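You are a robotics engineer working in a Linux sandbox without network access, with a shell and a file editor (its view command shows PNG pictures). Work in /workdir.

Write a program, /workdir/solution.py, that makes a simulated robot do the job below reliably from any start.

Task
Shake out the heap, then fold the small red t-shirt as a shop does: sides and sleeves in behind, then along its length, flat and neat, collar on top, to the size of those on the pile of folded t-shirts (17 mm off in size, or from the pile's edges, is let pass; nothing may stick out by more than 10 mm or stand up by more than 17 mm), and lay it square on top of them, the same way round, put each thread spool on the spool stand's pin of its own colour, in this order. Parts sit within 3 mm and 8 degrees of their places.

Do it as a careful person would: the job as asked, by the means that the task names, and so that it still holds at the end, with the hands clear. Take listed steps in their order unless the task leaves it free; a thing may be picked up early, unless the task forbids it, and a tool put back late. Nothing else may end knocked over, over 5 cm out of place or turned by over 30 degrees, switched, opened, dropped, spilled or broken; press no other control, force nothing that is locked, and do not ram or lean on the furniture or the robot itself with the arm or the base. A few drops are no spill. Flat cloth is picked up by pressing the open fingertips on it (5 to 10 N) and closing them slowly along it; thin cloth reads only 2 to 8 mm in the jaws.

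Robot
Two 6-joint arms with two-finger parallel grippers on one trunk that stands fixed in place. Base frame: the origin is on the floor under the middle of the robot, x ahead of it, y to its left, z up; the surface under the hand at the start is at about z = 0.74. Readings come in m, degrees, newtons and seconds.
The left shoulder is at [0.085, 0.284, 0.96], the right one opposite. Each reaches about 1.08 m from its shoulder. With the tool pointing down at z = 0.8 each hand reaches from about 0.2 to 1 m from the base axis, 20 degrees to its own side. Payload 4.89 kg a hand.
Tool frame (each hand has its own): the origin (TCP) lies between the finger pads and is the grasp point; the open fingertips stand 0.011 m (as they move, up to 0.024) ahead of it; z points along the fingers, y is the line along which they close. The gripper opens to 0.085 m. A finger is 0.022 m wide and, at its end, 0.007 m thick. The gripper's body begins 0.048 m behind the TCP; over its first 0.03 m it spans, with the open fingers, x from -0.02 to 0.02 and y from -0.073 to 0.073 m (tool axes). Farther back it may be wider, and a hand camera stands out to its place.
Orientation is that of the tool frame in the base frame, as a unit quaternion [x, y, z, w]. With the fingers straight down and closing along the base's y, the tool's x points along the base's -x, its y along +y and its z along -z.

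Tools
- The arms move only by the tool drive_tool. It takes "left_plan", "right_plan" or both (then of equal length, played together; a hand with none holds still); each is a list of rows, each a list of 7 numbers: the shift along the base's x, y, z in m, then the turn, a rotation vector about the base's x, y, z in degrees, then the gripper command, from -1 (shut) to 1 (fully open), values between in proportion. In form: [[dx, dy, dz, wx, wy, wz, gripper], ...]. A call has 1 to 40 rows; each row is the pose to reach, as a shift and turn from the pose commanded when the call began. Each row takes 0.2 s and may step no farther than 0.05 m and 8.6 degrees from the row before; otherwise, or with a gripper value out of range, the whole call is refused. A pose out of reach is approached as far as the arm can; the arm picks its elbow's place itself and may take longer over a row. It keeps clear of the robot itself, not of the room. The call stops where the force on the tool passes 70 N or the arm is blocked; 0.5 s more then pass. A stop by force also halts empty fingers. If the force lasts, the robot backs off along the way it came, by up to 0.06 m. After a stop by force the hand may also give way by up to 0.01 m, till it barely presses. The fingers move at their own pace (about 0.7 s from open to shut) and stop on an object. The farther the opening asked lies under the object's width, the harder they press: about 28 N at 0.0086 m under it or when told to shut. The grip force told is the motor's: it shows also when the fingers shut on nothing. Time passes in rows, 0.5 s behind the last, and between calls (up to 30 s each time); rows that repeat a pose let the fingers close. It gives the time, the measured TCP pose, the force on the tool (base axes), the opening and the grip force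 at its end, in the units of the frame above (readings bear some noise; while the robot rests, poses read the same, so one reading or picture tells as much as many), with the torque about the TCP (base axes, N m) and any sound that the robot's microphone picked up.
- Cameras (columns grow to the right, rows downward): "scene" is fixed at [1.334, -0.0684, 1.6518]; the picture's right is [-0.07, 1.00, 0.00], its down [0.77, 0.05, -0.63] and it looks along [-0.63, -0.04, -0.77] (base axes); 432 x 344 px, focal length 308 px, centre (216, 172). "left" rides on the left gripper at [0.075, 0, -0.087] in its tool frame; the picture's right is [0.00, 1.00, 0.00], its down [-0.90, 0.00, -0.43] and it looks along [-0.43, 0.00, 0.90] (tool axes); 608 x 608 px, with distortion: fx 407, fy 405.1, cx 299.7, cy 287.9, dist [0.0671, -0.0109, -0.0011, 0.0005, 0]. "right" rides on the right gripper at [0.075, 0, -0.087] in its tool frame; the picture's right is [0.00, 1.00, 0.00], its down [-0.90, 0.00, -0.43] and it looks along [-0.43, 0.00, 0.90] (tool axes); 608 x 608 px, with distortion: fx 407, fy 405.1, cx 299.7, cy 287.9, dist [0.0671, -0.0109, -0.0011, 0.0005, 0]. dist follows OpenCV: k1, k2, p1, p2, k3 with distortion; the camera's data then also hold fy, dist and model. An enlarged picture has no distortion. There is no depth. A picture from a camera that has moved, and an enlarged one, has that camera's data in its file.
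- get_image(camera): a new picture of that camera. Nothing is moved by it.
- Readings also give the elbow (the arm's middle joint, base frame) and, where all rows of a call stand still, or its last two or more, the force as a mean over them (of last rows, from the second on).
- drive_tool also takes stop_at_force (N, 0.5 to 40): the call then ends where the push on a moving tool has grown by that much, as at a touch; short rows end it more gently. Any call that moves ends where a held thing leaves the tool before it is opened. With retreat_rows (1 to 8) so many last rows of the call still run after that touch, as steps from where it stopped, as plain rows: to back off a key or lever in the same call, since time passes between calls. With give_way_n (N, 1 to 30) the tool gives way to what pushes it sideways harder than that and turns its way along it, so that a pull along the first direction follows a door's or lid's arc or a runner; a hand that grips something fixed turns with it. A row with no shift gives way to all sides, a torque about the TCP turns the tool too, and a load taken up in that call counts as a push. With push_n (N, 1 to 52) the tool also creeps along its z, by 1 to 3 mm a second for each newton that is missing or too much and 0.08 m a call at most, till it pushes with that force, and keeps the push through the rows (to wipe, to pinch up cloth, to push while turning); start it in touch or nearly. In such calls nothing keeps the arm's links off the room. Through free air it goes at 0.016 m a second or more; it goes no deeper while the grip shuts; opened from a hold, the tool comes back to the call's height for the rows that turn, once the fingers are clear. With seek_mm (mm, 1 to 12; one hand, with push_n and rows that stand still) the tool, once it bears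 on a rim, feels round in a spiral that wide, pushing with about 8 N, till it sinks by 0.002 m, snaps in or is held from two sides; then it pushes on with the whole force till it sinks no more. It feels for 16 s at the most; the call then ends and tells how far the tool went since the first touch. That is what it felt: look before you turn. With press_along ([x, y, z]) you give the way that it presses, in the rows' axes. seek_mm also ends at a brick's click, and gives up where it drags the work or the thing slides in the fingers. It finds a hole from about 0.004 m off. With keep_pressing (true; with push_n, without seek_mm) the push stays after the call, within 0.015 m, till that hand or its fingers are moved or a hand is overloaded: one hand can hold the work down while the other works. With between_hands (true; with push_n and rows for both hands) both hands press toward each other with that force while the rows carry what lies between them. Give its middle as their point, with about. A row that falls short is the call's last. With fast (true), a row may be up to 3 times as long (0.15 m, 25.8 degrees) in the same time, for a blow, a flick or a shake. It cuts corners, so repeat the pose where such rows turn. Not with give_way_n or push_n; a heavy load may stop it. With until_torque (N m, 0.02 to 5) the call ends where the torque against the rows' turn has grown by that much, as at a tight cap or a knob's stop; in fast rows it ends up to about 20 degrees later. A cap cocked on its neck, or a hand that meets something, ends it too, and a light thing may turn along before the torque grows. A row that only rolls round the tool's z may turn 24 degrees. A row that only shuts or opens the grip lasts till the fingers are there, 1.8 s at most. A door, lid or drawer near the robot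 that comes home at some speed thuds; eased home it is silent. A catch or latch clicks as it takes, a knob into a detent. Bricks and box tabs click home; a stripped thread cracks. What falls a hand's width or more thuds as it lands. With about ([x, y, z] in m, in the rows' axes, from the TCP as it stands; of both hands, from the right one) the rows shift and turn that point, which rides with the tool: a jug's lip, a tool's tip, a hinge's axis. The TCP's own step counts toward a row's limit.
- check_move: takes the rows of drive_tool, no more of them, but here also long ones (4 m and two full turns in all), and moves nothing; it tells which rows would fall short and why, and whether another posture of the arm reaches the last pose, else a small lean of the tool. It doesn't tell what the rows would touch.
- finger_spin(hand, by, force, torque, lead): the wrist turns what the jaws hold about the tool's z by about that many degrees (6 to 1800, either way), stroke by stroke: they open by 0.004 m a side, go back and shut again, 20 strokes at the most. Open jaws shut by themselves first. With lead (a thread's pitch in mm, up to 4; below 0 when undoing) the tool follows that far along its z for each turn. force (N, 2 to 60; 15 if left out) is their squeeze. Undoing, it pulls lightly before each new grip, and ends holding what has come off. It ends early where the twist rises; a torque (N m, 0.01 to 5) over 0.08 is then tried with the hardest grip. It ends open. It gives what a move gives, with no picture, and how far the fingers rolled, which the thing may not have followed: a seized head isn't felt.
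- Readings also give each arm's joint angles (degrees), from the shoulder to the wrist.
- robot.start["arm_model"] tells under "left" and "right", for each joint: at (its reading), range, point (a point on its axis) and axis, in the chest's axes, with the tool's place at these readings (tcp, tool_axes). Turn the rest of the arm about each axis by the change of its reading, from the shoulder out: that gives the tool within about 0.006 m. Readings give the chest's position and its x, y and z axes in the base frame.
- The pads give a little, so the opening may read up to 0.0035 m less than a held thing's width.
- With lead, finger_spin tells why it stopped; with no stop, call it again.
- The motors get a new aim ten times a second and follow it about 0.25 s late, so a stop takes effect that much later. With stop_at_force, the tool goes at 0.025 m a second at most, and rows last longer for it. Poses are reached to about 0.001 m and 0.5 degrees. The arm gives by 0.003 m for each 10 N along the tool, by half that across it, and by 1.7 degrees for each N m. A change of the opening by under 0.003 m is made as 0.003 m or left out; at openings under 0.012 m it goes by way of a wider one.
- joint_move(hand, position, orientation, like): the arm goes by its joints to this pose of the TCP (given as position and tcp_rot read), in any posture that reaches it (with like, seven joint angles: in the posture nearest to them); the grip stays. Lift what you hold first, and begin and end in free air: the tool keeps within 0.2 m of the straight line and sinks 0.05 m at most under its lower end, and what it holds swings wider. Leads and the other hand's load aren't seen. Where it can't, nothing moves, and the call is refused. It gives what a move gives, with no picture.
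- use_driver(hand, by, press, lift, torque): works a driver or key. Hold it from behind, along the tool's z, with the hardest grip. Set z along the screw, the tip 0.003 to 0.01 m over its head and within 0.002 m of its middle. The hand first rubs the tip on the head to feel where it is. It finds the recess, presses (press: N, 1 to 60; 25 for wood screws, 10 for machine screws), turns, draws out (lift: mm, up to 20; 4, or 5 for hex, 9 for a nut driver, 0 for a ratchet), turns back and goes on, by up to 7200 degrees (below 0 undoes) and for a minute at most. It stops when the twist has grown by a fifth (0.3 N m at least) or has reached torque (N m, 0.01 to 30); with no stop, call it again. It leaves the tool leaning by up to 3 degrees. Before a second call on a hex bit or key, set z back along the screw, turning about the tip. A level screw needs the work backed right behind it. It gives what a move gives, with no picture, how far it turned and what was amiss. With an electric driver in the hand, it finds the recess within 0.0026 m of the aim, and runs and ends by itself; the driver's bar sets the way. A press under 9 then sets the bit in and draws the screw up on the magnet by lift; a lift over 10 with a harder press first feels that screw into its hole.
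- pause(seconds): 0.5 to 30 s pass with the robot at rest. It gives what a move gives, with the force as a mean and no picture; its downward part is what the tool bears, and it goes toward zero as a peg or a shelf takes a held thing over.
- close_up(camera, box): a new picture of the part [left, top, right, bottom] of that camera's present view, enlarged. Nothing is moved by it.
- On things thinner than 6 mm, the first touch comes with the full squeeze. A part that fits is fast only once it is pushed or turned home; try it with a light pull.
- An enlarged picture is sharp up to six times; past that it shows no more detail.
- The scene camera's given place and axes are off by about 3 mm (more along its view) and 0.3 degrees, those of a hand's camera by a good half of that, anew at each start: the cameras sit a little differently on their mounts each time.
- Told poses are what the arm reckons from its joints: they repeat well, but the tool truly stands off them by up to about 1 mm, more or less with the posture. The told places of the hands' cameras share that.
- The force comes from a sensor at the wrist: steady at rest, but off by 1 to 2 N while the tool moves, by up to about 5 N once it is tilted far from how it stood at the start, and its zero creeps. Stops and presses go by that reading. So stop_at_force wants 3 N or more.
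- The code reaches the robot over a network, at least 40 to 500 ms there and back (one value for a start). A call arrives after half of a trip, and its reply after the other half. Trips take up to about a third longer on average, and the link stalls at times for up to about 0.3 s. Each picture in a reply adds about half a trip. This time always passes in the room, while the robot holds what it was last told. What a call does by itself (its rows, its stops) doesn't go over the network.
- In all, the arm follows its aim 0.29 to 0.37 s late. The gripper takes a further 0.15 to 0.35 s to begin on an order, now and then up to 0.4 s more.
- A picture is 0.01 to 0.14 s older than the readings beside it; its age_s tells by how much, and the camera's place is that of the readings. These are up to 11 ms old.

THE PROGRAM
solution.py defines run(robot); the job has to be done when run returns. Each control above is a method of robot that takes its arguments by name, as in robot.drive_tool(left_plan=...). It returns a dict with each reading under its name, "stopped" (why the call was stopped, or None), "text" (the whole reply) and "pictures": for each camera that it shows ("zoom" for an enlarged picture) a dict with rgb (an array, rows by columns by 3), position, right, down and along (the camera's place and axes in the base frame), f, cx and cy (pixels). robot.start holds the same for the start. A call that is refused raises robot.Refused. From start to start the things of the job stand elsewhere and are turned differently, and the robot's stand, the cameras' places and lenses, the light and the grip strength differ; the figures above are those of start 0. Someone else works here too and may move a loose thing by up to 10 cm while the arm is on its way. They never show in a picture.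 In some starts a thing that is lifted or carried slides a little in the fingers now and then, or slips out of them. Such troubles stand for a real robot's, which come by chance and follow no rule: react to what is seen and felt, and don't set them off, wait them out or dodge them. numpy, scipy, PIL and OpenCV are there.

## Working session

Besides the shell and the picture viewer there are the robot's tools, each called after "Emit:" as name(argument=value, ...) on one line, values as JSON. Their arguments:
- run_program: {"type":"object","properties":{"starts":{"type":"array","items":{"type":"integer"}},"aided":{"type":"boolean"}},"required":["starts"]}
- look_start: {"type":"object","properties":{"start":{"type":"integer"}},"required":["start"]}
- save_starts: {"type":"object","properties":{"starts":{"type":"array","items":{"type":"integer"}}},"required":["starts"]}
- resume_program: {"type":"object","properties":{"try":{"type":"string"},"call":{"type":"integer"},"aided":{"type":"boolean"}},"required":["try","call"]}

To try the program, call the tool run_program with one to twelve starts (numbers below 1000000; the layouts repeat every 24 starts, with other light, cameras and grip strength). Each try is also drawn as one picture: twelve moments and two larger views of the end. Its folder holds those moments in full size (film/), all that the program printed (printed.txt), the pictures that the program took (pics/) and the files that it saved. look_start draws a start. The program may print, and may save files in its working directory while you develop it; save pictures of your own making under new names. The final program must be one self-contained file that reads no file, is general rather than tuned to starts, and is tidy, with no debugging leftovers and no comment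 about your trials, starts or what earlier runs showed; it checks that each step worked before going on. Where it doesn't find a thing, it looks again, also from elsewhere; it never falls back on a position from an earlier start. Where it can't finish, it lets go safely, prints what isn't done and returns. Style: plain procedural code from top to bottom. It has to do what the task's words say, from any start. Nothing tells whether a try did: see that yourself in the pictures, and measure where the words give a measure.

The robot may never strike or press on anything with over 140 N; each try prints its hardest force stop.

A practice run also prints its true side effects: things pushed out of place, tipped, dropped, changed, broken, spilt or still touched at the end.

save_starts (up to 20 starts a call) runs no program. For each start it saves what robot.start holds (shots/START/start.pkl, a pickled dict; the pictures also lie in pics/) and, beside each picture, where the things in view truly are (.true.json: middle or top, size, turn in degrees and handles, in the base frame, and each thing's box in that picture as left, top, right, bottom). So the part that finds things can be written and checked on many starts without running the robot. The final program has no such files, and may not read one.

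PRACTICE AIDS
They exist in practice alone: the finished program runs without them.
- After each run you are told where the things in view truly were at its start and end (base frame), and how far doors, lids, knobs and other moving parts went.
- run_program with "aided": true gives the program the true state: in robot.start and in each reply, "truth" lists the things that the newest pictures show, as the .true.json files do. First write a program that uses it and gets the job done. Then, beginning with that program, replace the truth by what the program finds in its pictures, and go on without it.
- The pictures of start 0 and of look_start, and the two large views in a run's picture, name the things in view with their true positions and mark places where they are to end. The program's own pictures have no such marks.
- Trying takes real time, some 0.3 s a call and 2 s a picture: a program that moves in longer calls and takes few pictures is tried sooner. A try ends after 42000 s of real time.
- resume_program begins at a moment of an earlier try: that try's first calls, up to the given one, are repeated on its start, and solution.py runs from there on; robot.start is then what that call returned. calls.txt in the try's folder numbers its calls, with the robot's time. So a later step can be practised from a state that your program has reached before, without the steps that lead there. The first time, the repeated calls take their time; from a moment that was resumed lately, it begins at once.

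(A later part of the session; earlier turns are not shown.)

```bash
cd /workdir && sed -n 930,1380p solution.py
```

```text
    cv2.fillConvexPoly(hull, cv2.convexHull(cv2.findNonZero(shirt["mask"].astype(np.uint8))), 1)
    shade = cv2.morphologyEx(np.log(tints(shirt["rgb"])[2]), cv2.MORPH_BLACKHAT, disc(5))
    chest = (cv2.erode((red & shirt["mask"]).astype(np.uint8), disc(6)) > 0) & (np.abs(ahead) < 0.048)
    stack = block(shirt["edge"], pile["u"])
    stack.update(edge=outline(hull, shirt) - pile["centre"], creases=area(chest & (shade > 0.15), shirt),
                 print=area((cv2.erode(hull, disc(10)) > 0) & ~red & (ahead < 0), shirt))
    return stack


def edges_of(pile):
    """The pile's four edges: the outward way and the distance from its middle."""
    return [(sign * pile[way], pile[size] / 2) for way, size in (("u", "length"), ("v", "width")) for sign in (1, -1)]


def expect_stacked(pile, stack, slack):
    """See that the shirt lies on the pile face up, smooth, of its size and square, with so much more slack than is asked."""
    expect(stack["print"] > 0.003 and stack["creases"] < 0.00007 + 0.01 * slack, "the shirt does not lie smoothly")
    swell = np.array([0.006, 0.004, 0.002, 0.002])  # the raised rim seems to lie farther out, the collar's tips most
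    misfit = [stack["length"] - pile["length"] - swell[:2].sum(), stack["width"] - pile["width"] - swell[2:].sum()]
    expect(np.abs(misfit).max() < 0.016 + slack, "the shirt has not the pile's size")
    overhangs = [(stack["edge"] @ way).max() - reach for way, reach in edges_of(pile)] - swell
    expect(-0.016 - slack < overhangs.min() and overhangs.max() < 0.009 + slack, "the shirt lies off the pile's edges")


def pat(box):
    """Press the shirt on the pile flat with the open fingertips."""
    levels = (0.07, 0.035, 0, -0.042, -0.093)
    spots = [(ahead, 0) for ahead in levels] + [(ahead, aside) for ahead in levels[::-1] for aside in (0.031, -0.031)]
    path, yaw = [], wrap(bearing(box["u"]), 180)
    for ahead, aside in spots:
        down = in_reach("right", box["centre"] + ahead * box["u"] + aside * box["v"], PILE + 0.006, yaw, width=OPEN)
        path += [moved(down, dz=0.07)] * 2 + [down] * 2 + [moved(down, dz=0.07)] * 2
    together({"right": path})


def nudge(pile, stack):
    """Push in the edge that overhangs the pile most, with the sides of the fingertips. Tells whether one did."""
    overhangs = []
    for way, reach in edges_of(pile):
        for ahead in (-0.045, 0.02) if reach < pile["length"] / 2 else (0.0,):
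            out = stack["edge"][stack["edge"] @ pile["u"] * ahead >= 0] @ way
            overhangs.append((out.max() - reach, -out.min() - reach, pile["centre"] + ahead * pile["u"] + reach * way, way))
    over, opposite, spot, way = max(overhangs, key=lambda o: o[0] if o[0] - o[1] > 0.008 else -1)
    if over < 0.007 or over - opposite <= 0.008:
        return False
    at = lambda out, z: in_reach("right", spot + (out + 0.011) * way, PILE + z, wrap(bearing(way), 180), width=OPEN)
    clear, home = over + 0.012, min(0.0, (over + opposite) / 2) - 0.005
    together({"right": [at(clear, 0.07), at(clear, 0.07), at(clear, -0.01)]})
    together({"right": [at(0.004, -0.008), at(home, -0.001), at(home, -0.001), at(clear, 0.0), at(clear, 0.03)]}, 0.008)
    return True


def stack_up(room, packet):
    """Lay the folded shirt on the pile, face up, pat it flat and push it square."""
    look_at_pile(room)
    pile = room["stack"]
    lay_down(pile, take_by_fold(look_at_shirt(room, packet["points"].mean(0), 0.42, TABLE + 0.012)))
    stack = look_at_stack(room)
    expect(stack["print"] > 0.002, "the shirt did not come to lie on the pile")
    pat(stack)
    stack = look_at_stack(room)
    expect_stacked(pile, stack, 0.006)  # a longer push would take the pile along
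    for _ in range(4):
        if not nudge(pile, stack):
            break
        stack = look_at_stack(room)
    expect_stacked(pile, stack, 0.0)
    expect(abs(wrap(bearing(stack["u"]) - bearing(pile["u"]))) < 7, "the shirt does not lie square on the pile")


def do_shirt(room):
    """Shake the shirt out, fold it and stack it. If it doesn't come out well, begin again."""
    shirt = look_at_shirt(room, room["heap"], 0.40)
    for _ in range(6):
        try:
            return stack_up(room, fold_up(room, spread(room, shirt)))
        except Spoiled as why:
            complaint = str(why)
            set_down(room)
            shirt = look_at_shirt(room, room["collar"] + [0.2, 0])
    raise Stuck(complaint)


# ---------------------------------------------------------------- finding the spools and their pins

SPOOL_RADIUS, SPOOL_LENGTH, HOLE_RADIUS = 0.0125, 0.036, 0.0037
BOARD, STAND, PIN = 0.749, 0.762, 0.791  # heights of their tops
DISC_RADIUS = 0.019  # of the coloured disc round each pin
PINS = np.array([(-40, -54), (-40, 0), (-40, 54), (0, -27), (0, 27), (40, -54), (40, 54)]) / 1000
THREADS = {"red": (1.1, 0.15), "orange": (0.65, 0.85), "yellow": (0.22, 1.1), "green": (-0.45, 0.57),
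           "blue": (-0.3, -0.4), "purple": (0.45, -0.55), "black": (0.08, 0.08)}  # redness and yellowness
WAYS = along(np.arange(0, 360, 5)).T


def sample(view, points):
    """The colours of a top view at these points."""
    cells = ((points - view["origin"]) / view["res"]).astype(np.float32)
    return cv2.remap(view["rgb"], cells[..., 1], cells[..., 0], cv2.INTER_LINEAR).astype(np.float32)


def tint_of(colours):
    r, g, b = np.median(colours.reshape(-1, 3), 0) + 6
    return np.log([r / g, g / b])


def unlikeness(tint, colour):
    """How far a tint is from a thread's colour, which glare may pale and shade may deepen."""
    grey = np.array(THREADS["black"])
    full = np.array(THREADS[colour]) - grey
    share = np.clip((tint - grey) @ full / max(full @ full, 1e-6), 0.4, 1.6)
    return np.linalg.norm(tint - grey - share * full)


def edge_score(view, points, normals):
    """For each place, how well the edges round it match an outline of points with normals (1 at best)."""
    if "slope" not in view:
        image = np.log(cv2.GaussianBlur(view["rgb"].astype(np.float32), (0, 0), 0.8) + 12)
        gx, gy = (cv2.Sobel(image, cv2.CV_32F, *order) / 8 for order in ((0, 1), (1, 0)))
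        view["slope"] = ((gx + 1j * gy) ** 2).sum(-1) / ((gx ** 2 + gy ** 2).sum(-1) + 0.0012) * view["seen"]
    size = int(np.abs(points).max() / view["res"]) + 3
    cells = np.stack(np.mgrid[-size:size + 1, -size:size + 1], -1)
    weights = np.exp(-((cells[:, :, None] - points / view["res"]) ** 2).sum(-1) / 1.3)
    kernel = weights @ (normals @ [1, 1j]) ** 2 / weights.sum()
    return sum(cv2.filter2D(part(view["slope"]).astype(np.float32), -1, part(kernel).astype(np.float32))
               for part in (np.real, np.imag))


def fit_rim(view, centre, radius):
    """The exact middle of a round edge near centre, and the share of the edge that agrees with it."""
    for span in (0.004, 0.002):
        radii = radius + np.linspace(-span, span, 33)
        profile = cv2.GaussianBlur(sample(view, centre + WAYS[:, None] * radii[None, :, None]), (5, 1), 0)
        step = np.linalg.norm(profile[:, 4:] - profile[:, :-4], axis=-1)
        weight = np.maximum(step - 0.7 * step.max(1, keepdims=True), 0) + 1e-9
        found = (weight * radii[2:-2]).sum(1) / weight.sum(1)
        terms, good = np.c_[WAYS, np.ones(len(WAYS))], np.ones(len(WAYS), bool)
        for slack in (0.002, 0.001, 0.0006, 0.0005):
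            fit = np.linalg.lstsq(terms[good], found[good], rcond=None)[0]
            good = np.abs(terms @ fit - found) < slack
        centre = centre + fit[:2]
    return centre, good.mean()


def see_pins(pic, centre, half):
    """The places of the stand's seven pins, or None."""
    view = top_view(pic, centre, half, STAND)
    score, best, pins = edge_score(view, DISC_RADIUS * WAYS, WAYS), 0.3, None
    for turn in range(0, 360, 2):
        pattern = PINS @ np.array([along(turn), along(turn + 90)])
        total = sum(np.roll(score, -np.round(pin / view["res"]).astype(int), (0, 1)) for pin in pattern) / len(PINS)
        if total.max() > best:
            best, pins = total.max(), pattern + view["xy"].reshape(-1, 2)[total.argmax()]
    if pins is None:
        return None
    view = top_view(pic, pins.mean(0), 0.11, STAND, 0.0005)
    fits = [fit_rim(view, pin, DISC_RADIUS) for pin in pins]
    return np.array([place if share > 0.6 else pin for pin, (place, share) in zip(pins, fits)])


def see_upright(pic, centre, half):
    """The places of the standing spools, known by their round ends with a hole in the middle."""
    view = top_view(pic, centre, half, BOARD + SPOOL_LENGTH)
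    score = edge_score(view, SPOOL_RADIUS * WAYS, WAYS) + edge_score(view, HOLE_RADIUS * WAYS, WAYS)
    return list(view["xy"][(score > 1.33) & (score == cv2.dilate(score, disc(10)))])


def see_patches(pic, centre, half, pins):
    """The places of patches as large as a spool that are neither table, board nor stand."""
    view = top_view(pic, centre, half, TABLE + SPOOL_RADIUS)
    ground = largest(table_mask(view), view)
    if not ground.any():
        return []
    free = np.zeros(ground.shape, np.uint8)
    cv2.fillConvexPoly(free, cv2.convexHull(cv2.findNonZero(ground.astype(np.uint8))), 1)
    middle, size, turn = cv2.minAreaRect(((pins - view["origin"]) / view["res"])[:, ::-1].astype(np.float32))
    cv2.fillConvexPoly(free, cv2.boxPoints((middle, np.add(size, 0.054 / view["res"]), turn)).astype(np.int32), 0)
    red, yellow, bright = tints(view["rgb"])
    red, yellow = red - np.median(red[ground]), yellow - np.median(yellow[ground])
    other = (np.hypot(red - np.clip(red, 0, 0.2), yellow) > 0.3) | (bright < 0.4 * np.median(bright[ground]))
    count, labels = cv2.connectedComponents(cv2.morphologyEx(free * (other & view["seen"]), cv2.MORPH_OPEN, disc(6)))
    return [view["xy"][labels == k].mean(0) for k in range(1, count) if 0.00025 < area(labels == k, view) < 0.003]


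def see_lying(pic, centre, half, foot):
    """Middle and bearing of the axis of a spool that lies near centre, seen from straight above, or None."""
    view = top_view(pic, centre, half, foot + SPOOL_RADIUS)
    marks = [(a, b, 0, 1) for a in np.linspace(-0.017, 0.017, 24) for b in (-SPOOL_RADIUS, SPOOL_RADIUS)]
    marks += [(a, b, 1, 0) for a in (-0.0183, -0.015, 0.015, 0.0183) for b in np.linspace(-0.01, 0.01, 12)]
    marks, best, found = np.array(marks), 0.5, None
    for turn in range(0, 180, 3):
        axes = np.array([along(turn), along(turn + 90)])
        score = edge_score(view, marks[:, :2] @ axes, marks[:, 2:] @ axes)
        if score.max() > best:
            best, found = score.max(), (view["xy"].reshape(-1, 2)[score.argmax()], turn)
    return found


def held_tint():
    """The tint of the thread between the left hand's fingers."""
    pic, ahead = picture("left"), along(aim["left"][3])
    points = [(*(b * left_of(ahead) - 0.0115 * ahead), z)
              for b in np.linspace(-0.004, 0.004, 7) for z in np.linspace(-0.006, 0.006, 7)]
    pixels = project(pic, tips("left") + points).astype(int)
    return tint_of(pic["rgb"][pixels[:, 1], pixels[:, 0]])


# ---------------------------------------------------------------- putting the spools on their pins

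CARRY = 0.83  # height of the fingertips at which a held spool clears the others
LOOKS = [(0, 0), (0, -0.2), (0.2, 0), (0, 0.15), (-0.08, 0), (0.25, -0.25), (0, -0.4)]  # from the spools' corner


def touch_down(p):
    """Lower the left hand gently to a pose. Tells whether it got there without meeting anything."""
    return move({"left": p}, stop_at_force=4)


def holds(size=2 * SPOOL_RADIUS):
    return size - 0.005 < reading["left_width"] < size + 0.003


def release(opening):
    p = moved(aim["left"], width=opening)
    play({"left": [p] + line(p, moved(p, dz=0.07), 0.025)})


def take(p, opening, size=2 * SPOOL_RADIUS):
    """Shut the fingers on a spool at a pose. Where that fails they open and rise again."""
    down = moved(p, width=opening)
    play({"left": route("left", [moved(down, dz=0.075), moved(down, dz=0.035)])})
    if touch_down(down):
        play({"left": [moved(p, width=0.0)]})
        if holds(size):
            return True
    release(opening)
    return False


def clearest(place, grips, opening, things):
    """Of the grips (yaw, height of the tips) the first whose fingers keep clear of things (place, radius)."""
    def clearance(p):
        corners = [place + side * (opening / 2 + 0.005) * along(p[3] + 90) + edge * along(p[3])
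                   for side in (-1, 1) for edge in (-0.007, 0.007)]
        return min([0.012] + [np.linalg.norm(corner - at) - radius for corner in corners for at, radius in things])

    poses = [tips_at(place, z, yaw, -lean * along(yaw)) for lean in sorted(range(-30, 41, 5), key=abs) for yaw, z in grips]
    return max((p for p in poses if reachable("left", p)), key=clearance, default=None)


def carrying(grip, xy, z, yaw):
    """The pose that has the tips at xy, z and holds a thing as level as it was in the pose grip."""
    return tips_at(xy, z, yaw, (grip[4:6] @ along(grip[3])) * along(yaw))


def on_stand(stand, place):
    return cv2.pointPolygonTest(cv2.convexHull(stand["pins"].astype(np.float32)), tuple(map(float, place)), True) > -0.025


def find_stand(room):
    """The stand's pins and their colours. The left camera is calibrated on it."""
    for offset in LOOKS:
        centre = room["spools"] + offset
        pics = [look("left", centre, 0.44)]
        pins = see_pins(pics[0], centre, 0.28)
        if pins is None:
            continue
        middle = lambda places: None if places is None else places.mean(0)
        pics += calibrate("left", pins.mean(0), 0.22, lambda pic: middle(see_pins(pic, pins.mean(0), 0.2)))
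        seen = []
        for pic in pics:
            places = see_pins(pic, pins.mean(0), 0.2)
            if places is not None:
                view = top_view(pic, places.mean(0), 0.11, STAND)
                seen.append([tint_of(sample(view, (place + 0.014 * WAYS)[None])) for place in places])
        deepest = [max(looks, key=lambda tint: np.linalg.norm(tint - THREADS["black"])) for looks in zip(*seen)]
        order = linear_sum_assignment([[unlikeness(tint, colour) for colour in THREADS] for tint in deepest])[1]
        return {"pins": pins, "colours": [list(THREADS)[k] for k in order], "filled": set(), "missed": set()}
    raise Stuck("the spool stand is not to be seen")


def look_over_spools(stand, centre):
    """Bring the stand's record up to date, and list the loose spools that stand and those that may lie."""
    pic = look("left", centre, 0.44)
    pins = see_pins(pic, centre, 0.28)
    upright = see_upright(pic, centre, 0.34)
    if pins is not None:
        stand["pins"] = pins
    patches = [place for place in see_patches(pic, centre, 0.34, stand["pins"])
               if all(np.linalg.norm(place - other) > 0.025 for other in upright)]
    eye = pic["position"]
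    for k in list(stand["filled"]):
        top = eye[:2] + (stand["pins"][k] - eye[:2]) * (1 + (STAND - BOARD) / (eye[2] - STAND - SPOOL_LENGTH))
        others = [place for place in upright if np.linalg.norm(place - top) > 0.006]
        if pins is not None and len(others) == len(upright):
            stand["filled"].remove(k)
        upright = others
    return upright, patches


def fetch_lying(stand, place, axis, others, spot, across, by_sides):
    """Lay a lying spool at the spot, with its axis across. Tells whether it was brought there."""
    foot = STAND if on_stand(stand, place) else TABLE
    things = [(other, 0.017) for other in others]
    for k, pin in enumerate(stand["pins"]):
        things.append((pin, 0.028 if foot == TABLE else SPOOL_RADIUS if k in stand["filled"] else HOLE_RADIUS))
    grips = [(wrap(axis + 90, 180), foot + 0.01), (wrap(axis, 180), foot + 0.006)]
    grip = clearest(place, grips[by_sides:], 0.05, things)
    if grip is None:
        return False
    by_ends = grip[3] == grips[0][0]
    size = SPOOL_LENGTH if by_ends else 2 * SPOOL_RADIUS
    if not take(grip, size + 0.013, size):
        return False
    down = carrying(grip, spot, TABLE + 0.001, across - 90 * by_ends)
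    brought = play({"left": route("left", [moved(grip, dz=0.065), moved(down, dz=0.08), moved(down, dz=0.03)], 0.03)})
    if brought:
        touch_down(down)
    release(size + 0.013)
    return brought


def stand_up(room, stand, place, axis, others, by_sides):
    """Bring a lying spool to the free lane and tip it upright there. Tells where it stands, or None."""
    spot = np.array([max(room["near"] + 0.15, 0.52), room["left"] - 0.15])
    across = bearing(spot - base["left"][:2]) + 90
    if not fetch_lying(stand, place, axis, others, spot, across, by_sides):
        return None
    found = see_lying(look("left", spot, 0.24, aim["left"][3]), spot, 0.05, TABLE)
    if found is None or abs(wrap(found[1] - across, 180)) > 25:
        return None
    place, yaw = found[0], across + wrap(found[1] - across, 180)
    ahead = along(yaw)
    grip, down = tips_at(place - 0.006 * ahead, TABLE + 0.0025, yaw, -50 * ahead), tips_at(place, TABLE + 0.001, yaw, 40 * ahead)
    if not take(grip, 0.05):
        return None
    if play({"left": route("left", [moved(grip, dz=0.04), moved(down, dz=0.045), moved(down, dz=0.018)], 0.02)}):
        touch_down(down)
    release(0.05)
    return place


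def thread_on(stand, k, grip):
    """Lower the held spool over a pin; one that was missed before is felt for. Tells whether it went on."""
    for _ in range(3):
        above = moved(viewing("left", stand["pins"][k], 0.22), width=0.0)
        pins = see_pins(picture("left"), stand["pins"][k], 0.2) if move({"left": above}, 0.03) and holds() else None
        if pins is None:
            return False
        shift, stand["pins"] = np.linalg.norm(pins[k] - stand["pins"][k]), pins
        if shift < 0.015:
            break
    at = lambda z: carrying(grip, stand["pins"][k], z, 0.0)
    if not play({"left": route("left", [at(CARRY), at(PIN + 0.03)], 0.03)}):
        return False
    touch_down(at(STAND + 0.01))
    if tips("left")[2] > PIN + 0.004 and holds() and k in stand["missed"]:
        play({"left": [aim["left"]] * 2}, push_n=5, seek_mm=4)
    if tips("left")[2] > PIN + 0.004:
        stand["missed"].add(k)
        return False
    return True


def put_spool(stand, place, others):
    """Take a standing spool and put it on the pin of its colour."""
    pic = look("left", place, 0.22)
    near = sorted(see_upright(pic, place, 0.06), key=lambda seen: np.linalg.norm(seen - place))
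    if not near:
        return
    place = fit_rim(top_view(pic, near[0], 0.03, BOARD + SPOOL_LENGTH, 0.0005), near[0], SPOOL_RADIUS)[0]
    things = [(other, SPOOL_RADIUS) for other in [*stand["pins"], *others] if np.linalg.norm(other - place) > 0.012]
    z = (STAND if on_stand(stand, place) else BOARD) + 0.015
    grip = clearest(place, [(yaw, z) for yaw in sorted(range(-90, 91, 15), key=abs)], 0.04, things)
    if grip is None or not take(grip, 0.04):
        return
    if move({"left": carrying(grip, place, CARRY, grip[3])}, 0.025):
        tint = held_tint()
        k = min(set(range(len(PINS))) - stand["filled"], key=lambda k: unlikeness(tint, stand["colours"][k]))
        if thread_on(stand, k, grip):
            stand["filled"].add(k)
            release(0.036)
            return
    if holds():  # set it back, to take it afresh
        back = [carrying(grip, tips("left")[:2], CARRY, aim["left"][3]), carrying(grip, place, CARRY, grip[3]),
                moved(grip, dz=0.02)]
        if play({"left": route("left", back, 0.03)}):
            touch_down(moved(grip, dz=-0.012))
    release(0.04)


def put_spools(room):
    room["spools"] = np.array([room["near"] + 0.16, room["left"] + 0.09])
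    stand, misses, blanks = find_stand(room), 0, []
    for attempt in range(36):
        upright, patches = look_over_spools(stand, room["spools"] + LOOKS[misses % len(LOOKS)])
        patches = [place for place in patches if all(np.linalg.norm(place - blank) > 0.015 for blank in blanks)]
        if len(stand["filled"]) == len(PINS):
            return
        if upright:
            place = min(upright, key=lambda place: np.linalg.norm(place - stand["pins"].mean(0)))
            put_spool(stand, place, upright + patches)
            continue
        if patches:
            blanks.append(patches.pop(attempt % len(patches)))
            found = see_lying(look("left", blanks[-1], 0.24), blanks[-1], 0.05, TABLE)
        else:  # a spool that has slipped may lie between the pins
            misses += 1
            middle = stand["pins"].mean(0)
            found = see_lying(look("left", middle, 0.3), middle, 0.11, STAND) if misses % len(LOOKS) == 1 else None
        if found:
            misses, blanks = 0, [blank for blank in blanks if np.linalg.norm(blank - found[0]) > 0.04]
            place = stand_up(room, stand, *found, patches, attempt % 3 == 2)
            if place is not None:
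                put_spool(stand, place, patches)
    missing = [colour for k, colour in enumerate(stand["colours"]) if k not in stand["filled"]]
    raise Stuck("these spools are not on their pins: " + ", ".join(missing))


# ---------------------------------------------------------------- the job

def give_up(room):
    """Put down whatever the hands still hold."""
    if aim["left"][6] == 0 and (holds() or holds(SPOOL_LENGTH)):
        spot = (room["collar"][0] + 0.1, room["left"] - 0.15)
        move({"left": tips_at(spot, CARRY)}, 0.03)
        touch_down(tips_at(spot, TABLE + 0.001))
        release(0.05)
    set_down(room)


def run(the_robot):
    global robot
    robot = the_robot
    for memory in (aim, base, camera_shift):
        memory.clear()
    note(robot.start)
    for hand in HANDS:
        aim[hand] = measured(hand)
        base[hand] = np.array(reading["chest position"]) + [0.06, 0.42 * SIDE[hand], 0]
    to_do, room = ["the red shirt folded on the pile", "the spools on their pins"], None
    try:
        room = survey()
        do_shirt(room)
        to_do.pop(0)
        move(room["rest"])
        put_spools(room)
        print("Done.")
    except (Stuck, robot.Refused) as why:
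        print("Not done: %s (%s)." % (", ".join(to_do), why))
        if room:
            give_up(room)
```

```bash
cd /workdir && python3 dev/judge.py 028; cat dev/judge.py; cat dev/full.sh; cat dev/harness.py; cat dev/strip.py; cat dev/quick.py; cat dev/exp.py; cat dev/sum.sh
```

```text
101 pile 217x179 shirt 231x178 turn -0.1 over [9, 5, -3, 4] creases 0 looks 2 pics 26
102 pile 218x179 shirt 230x180 turn -1.0 over [9, 3, -2, 2] creases 0 looks 2 pics 18
103 pile 218x179 shirt 232x192 turn 0.5 over [3, 10, 5, 8] creases 0 looks 2 pics 18
104 pile 218x179 shirt 230x177 turn 0.7 over [6, 6, 0, -1] creases 0 looks 2 pics 85
105 pile 219x181 shirt 236x181 turn -2.2 over [13, 7, -3, 7] creases 0 looks 2 pics 19
106 pile 216x178 shirt 230x178 turn 0.2 over [5, 10, 4, -3] creases 0 looks 2 pics 18
107 pile 220x180 shirt 233x182 turn -1.7 over [10, 4, -1, 4] creases 0 looks 2 pics 18
108 pile 219x180 shirt 236x179 turn 1.3 over [6, 11, -2, 2] creases 0 looks 2 pics 18
110 pile 219x181 shirt 229x187 turn 0.5 over [6, 4, -2, 7] creases 0 looks 6 pics 22
111 pile 216x178 shirt 220x183 turn 1.0 over [5, -2, 3, 3] creases 7 looks 2 pics 18
t76 pile 218x179 shirt 224x178 turn 2.3 over [-2, 7, -1, -3] creases 10 looks 3 pics 19
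t85 pile 219x180 shirt 230x176 turn -0.4 over [4, 7, -2, 0] creases 0 looks 3 pics 20
import sys,glob; sys.path[:0]=['/workdir/dev','/workdir']; sys.dont_write_bytecode=True
import numpy as np, cv2, solution as S
from cam import load
ims=[]
for d in sorted(glob.glob('/workdir/runs/%s_*'%sys.argv[1])):
    fs=[f[:-4] for f in sorted(glob.glob(d+'/pics/*_right.png'))]
    last=load(fs[-1]); c=last['position'][:2]+last['along'][:2]/-last['along'][2]*(last['position'][2]-0.79)-[0.09,0]
    room=dict(near=c[0]-0.35,low=[0,-2])
    sh=S.see_shirt(last,c,room,S.PILE+0.014); c=sh['points'].mean(0)
    looks=0
    for f in fs[::-1]:
        p=load(f)
        if np.linalg.norm(p['position']-last['position'])<0.05:
            pile=S.see_pile(p,c)
            if pile and pile['whole']: break
            looks+=1
    pile['centre']=pile['centre']; S.look_at_shirt=lambda *a:sh
    st=S.look_at_stack(dict(stack=pile))
    print(d[-3:],'pile %dx%d'%(pile['length']*1e3,pile['width']*1e3),'shirt %dx%d'%(st['length']*1e3,st['width']*1e3),'turn %.1f'%S.wrap(S.bearing(st['u'])-S.bearing(pile['u'])),
          'over',[round(((st['edge']@w).max()-r)*1e3) for w,r in S.edges_of(pile)],'creases',round(st['creases']*1e6),'looks',looks,'pics',len(fs))
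    v=S.top_view(last,pile['centre'],0.16,S.PILE+0.014,0.00085); im=v['rgb'].copy()
    R=pile['centre']+np.array([[a*pile['length']/2,b*pile['width']/2] for a,b in((1,1),(1,-1),(-1,-1),(-1,1))])@np.array([pile['u'],pile['v']])
    cv2.polylines(im,[((R-v['origin'])/v['res'])[:,::-1].astype(np.int32)],True,(0,0,255)); cv2.putText(im,d[-3:],(3,15),0,0.5,(255,255,0),1)
    ims.append(im[...,::-1])
while len(ims)%4: ims.append(ims[0]*0)
cv2.imwrite('/workdir/view/j.png',np.vstack([np.hstack(ims[i:i+4]) for i in range(0,len(ims),4)]))
cd /workdir; (cat dev/p0.py dev/p1.py dev/p2.py dev/p3.py dev/p4.py dev/p5.py dev/harness.py; echo "_PILE = $(cat dev/piles.json)"; [ -n "$1" ] && cat dev/$1.py) > solution.py; python3 -m pyflakes solution.py 2>/dev/null || python3 -c "import ast;ast.parse(open('solution.py').read())"


# ======================= development harness
import time as _time
V = {}
_B = {(705,290,994):0,(605,190,898):1,(505,390,798):2,(755,340,1033):3,(605,240,877):4,(505,390,797):5,(655,240,943):6,(505,290,772):7,(705,290,1026):8,(555,140,846):9,(605,340,926):10,(705,340,1000):11,(655,240,983):12,(655,390,929):13,(605,290,919):14,(705,290,1020):15,(705,290,1001):16,(505,390,778):17,(655,240,974):18,(655,240,946):19,(455,40,741):20,(655,340,980):21,(655,340,971):22,(505,390,815):23}


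_COR = {0: [-0.345, 0.155], 1: [-0.405, 0.055], 2: [-0.245, 0.305], 3: [-0.275, 0.195], 4: [-0.375, 0.115], 5: [-0.215, 0.245], 6: [-0.345, 0.115], 7: [-0.315, 0.145], 8: [-0.285, 0.145], 9: [-0.455, -0.005], 10: [-0.245, 0.195], 11: [-0.305, 0.205], 12: [-0.385, 0.105], 13: [-0.165, 0.305], 14: [-0.345, 0.155], 15: [-0.325, 0.155], 16: [-0.295, 0.155], 17: [-0.245, 0.255], 18: [-0.365, 0.155], 19: [-0.365, 0.115], 20: [-0.555, -0.085], 21: [-0.285, 0.205], 22: [-0.285, 0.255], 23: [-0.205, 0.245]}


def log(*words):
    with open("log.txt", "a") as f:
        print(*words, file=f)


class Spy:
    def __init__(s, r):
        s.r, s.start, s.Refused, s.n, s.truth = r, r.start, r.Refused, 0, r.start.get("truth")

    def __getattr__(s, name):
        def call(**kw):
            t0 = _time.time()
            out = getattr(s.r, name)(**kw)
            s.n += 1
            msg = "#%d %s t=%s real=%.0f" % (s.n, name, out.get("time_s"), _time.time() - t0)
            if name == "drive_tool":
                msg += " rows=%d" % len(kw.get("left_plan") or kw.get("right_plan"))
                for h in HANDS:
                    if h + "_plan" in kw:
                        msg += " %s%s w=%.4f F=%s" % (h[0], out[h + "_position"], out[h + "_width"], out[h + "_contact_force"])
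                extra = [l for l in out["text"].split("\n") if not l.startswith(("left_", "right_", "chest", "time_s", "left joints", "right joints"))]
                msg += " " + " ".join(extra)[:300]
            else:
                msg += " " + str(kw)[:80]
                if name not in ("get_image", "close_up"):
                    msg += " -> " + " ".join(l for l in out["text"].split("\n") if not l.startswith(("left_", "right_", "chest", "time_s")))[:600] + " keys " + str(list(out) if name == "check_move" else "")
            if name == "get_image" and out.get("truth"):
                s.truth = out["truth"]
                for x in out["truth"]:
                    if "red t-" in x["name"]:
                        msg += "\n   TRUTH own %s neck %s open %s top %s corners %s" % (x["own_corners"], x["neck"], x["lies_open"], x["top_z"], x["corners"])
            log(msg)
            return out
        return call


def layout(r):
    t = r.start.get("truth")
    if not t:
        return None
    try:
        b = [x for x in t if "board" in x["name"]][0]["centre"]
        c = [x for x in t if "red t-" in x["name"]][0]["centre"]
    except IndexError:
        return None
    return _B.get((round(b[0] * 1000), round(b[1] * 1000), round(c[0] * 1000)))


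def true_shirt():
    return [x for x in robot.truth if "red t-" in x["name"]][0]


def peek(tag, centre, half=0.3):
    pic = robot.start["pictures"]["scene"]
    c = np.array(centre, float)
    uv = project(pic, c)
    r = half * pic["f"] / ((c - pic["position"]) @ pic["along"])
    box = [max(0, uv[0] - r), max(0, uv[1] - 0.8 * r), min(432, uv[0] + r), min(344, uv[1] + 0.8 * r)]
    try:
        z = robot.close_up(camera="scene", box=[int(b) for b in box])["pictures"]["zoom"]
        cv2.imwrite("k_%s.png" % tag, z["rgb"][..., ::-1])
    except robot.Refused as e:
        log("peek refused", e)


def count(tag):
    V["n"] = V.get("n", 0) + 1
    return "s%02d%s" % (V["n"], tag)


def keep(tag, view, marks=()):
    im = view["rgb"].copy()
    im[~view["seen"]] //= 2
    for m in marks:
        q = (np.asarray(m[:2]) - view["origin"]) / view["res"]
        cv2.circle(im, (int(q[1]), int(q[0])), 4, (0, 0, 255), 1)
    cv2.imwrite("k_%s.png" % tag, im[..., ::-1])


def setup(r):
    global robot
    robot = Spy(r)
    note(r.start)
    for hand in HANDS:
        aim[hand] = measured(hand)
        if aim[hand][6] < 0.013:
            aim[hand][6] = 0.0
        base[hand] = np.array(r.start["chest position"]) + np.array([0.06, 0.42 * SIDE[hand], 0])


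def report(room, shirt, stack):
    pile = room["stack"]
    d = stack["centre"] - pile["centre"]
    log("RESULT off", np.round([d @ pile["u"] * 1000, d @ pile["v"] * 1000, wrap(bearing(stack["u"]) - bearing(pile["u"]))], 1), "size", np.round([stack["length"] * 1000, stack["width"] * 1000]),
        "over", [round(((stack["edge"] @ w).max() - r) * 1000) for w, r in edges_of(pile)], "creases", round(stack["creases"] * 1e6), "print", round(stack["print"], 4))
    if robot.truth:
        t = true_shirt()
        f = lambda p: (int(round((np.array(p[:2]) - pile["centre"]) @ pile["u"] * 1000)), int(round((np.array(p[:2]) - pile["centre"]) @ pile["v"] * 1000)))
        log("TRUE top", round((t["top_z"] - PILE) * 1000), "neck", f(t["neck"]), "corners", sorted(f(c) for c in t["corners"]), "hem", [f(c) for c in t["own_corners"][:2]])
    v = top_view(shirt["pic"], pile["centre"], 0.17, PILE + 0.014, 0.0008)
    R = pile["centre"] + np.array([[a * pile["length"] / 2, b * pile["width"] / 2] for a, b in ((1, 1), (1, -1), (-1, -1), (-1, 1))]) @ np.array([pile["u"], pile["v"]])
    v["rgb"] = v["rgb"].copy()
    cv2.polylines(v["rgb"], [((R - v["origin"]) / v["res"])[:, ::-1].astype(np.int32)], True, (0, 0, 255))
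    keep(count("stack"), v)
    keep("Zlast", v)
import re
s=''.join(open('/workdir/dev/p%d.py'%k).read() for k in range(6))
def rep(a,b):
    global s
    assert s.count(a)==1,a
    s=s.replace(a,b)
s=re.sub(r'V\.get\("\w+", ([\d.]+)\)',r'\1',s)
s=''.join(l for l in s.splitlines(True) if not re.match(r'\s*(log\(|keep\(|peek\(|report\(|V\[|robot = Spy)',l))
open('/workdir/solution.py','w').write(s)

V.update(steps=9, attempts=1)
put_spools = lambda room: None

V.update(steps=9, attempts=1)
put_spools = lambda room: None
_pat1, _las = pat, look_at_stack
def look_at_stack(room):
    V["room"] = room
    return _las(room)
def _pats(box, spots, z):
    path, yaw = [], wrap(bearing(box["u"]), 180)
    for ahead, aside in spots:
        down = in_reach("right", box["centre"] + ahead * box["u"] + aside * box["v"], PILE + z, yaw, width=OPEN)
        if z < 0.008 and (ahead, aside) in ((0.035, 0), (-0.092, 0)):
            together({"right": path + [moved(down, dz=0.07)] * 2 + [down] * 2}); log("PATF", ahead, reading["right_contact_force"]); path = [moved(down, dz=0.07)] * 2
        else:
            path += [moved(down, dz=0.07)] * 2 + [down] * 2 + [moved(down, dz=0.07)] * 2
    together({"right": path})
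def pat(box):
    _pat1(box)
    box = look_at_stack(V["room"])
    _pats(box, [(a, s * 0.031) for a in (0.07, 0, -0.045) for s in (1, -1)] + [(-0.068, 0)], 0.009)
    box = look_at_stack(V["room"])
    _pats(box, [(0.07, 0), (0.035, 0), (0, 0), (-0.04, 0), (-0.092, 0), (-0.098, 0.028), (-0.098, -0.028), (0.052, -0.026), (0.052, 0.026), (0.018, -0.026), (0.018, 0.026)], 0.004)
cd /workdir; python3 - "$@" <<'P'
import sys,glob,re
for d in sorted(glob.glob('runs/%s_*'%sys.argv[1]),key=lambda d:int(re.findall(r'\d+',d)[-1])):
    out=[]
    for l in open(d+'/log.txt'):
        l=re.sub(r'\s+',' ',l.strip())
        if l.startswith('STEPS'): out.append(''.join(w[0].upper() if w=='heaped' else w[0] for w in re.findall(r"'(\w+)'",l)))
        elif l.startswith('packet'): n=[float(x) for x in re.findall(r'-?\d+\.?\d*(?:e-?\+?\d+)?',l)]; out.append('pk%dx%d'%(n[0]*1000,n[1]*1000))
        elif l.startswith('SPOILED'): out.append('!'+l[8:].replace('the shirt ','')[:34])
        elif l.startswith('PUSH'): out.append('push')
        elif l.startswith('GOOD'): out.append('GOOD')
        elif l.startswith('VARIANT'): out.append(l[8:60])
        elif l.startswith('RESULT'):
            m=re.search(r'size \[ ?(\d+)\.? +(\d+)\.?\] over (\[.*?\]) creases (\d+)',l); out.append('%sx%s%sc%s'%(m[1],m[2],m[3].replace(' ',''),m[4]))
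    print(re.findall(r'\d+',d)[-1],' '.join(out))
P
```

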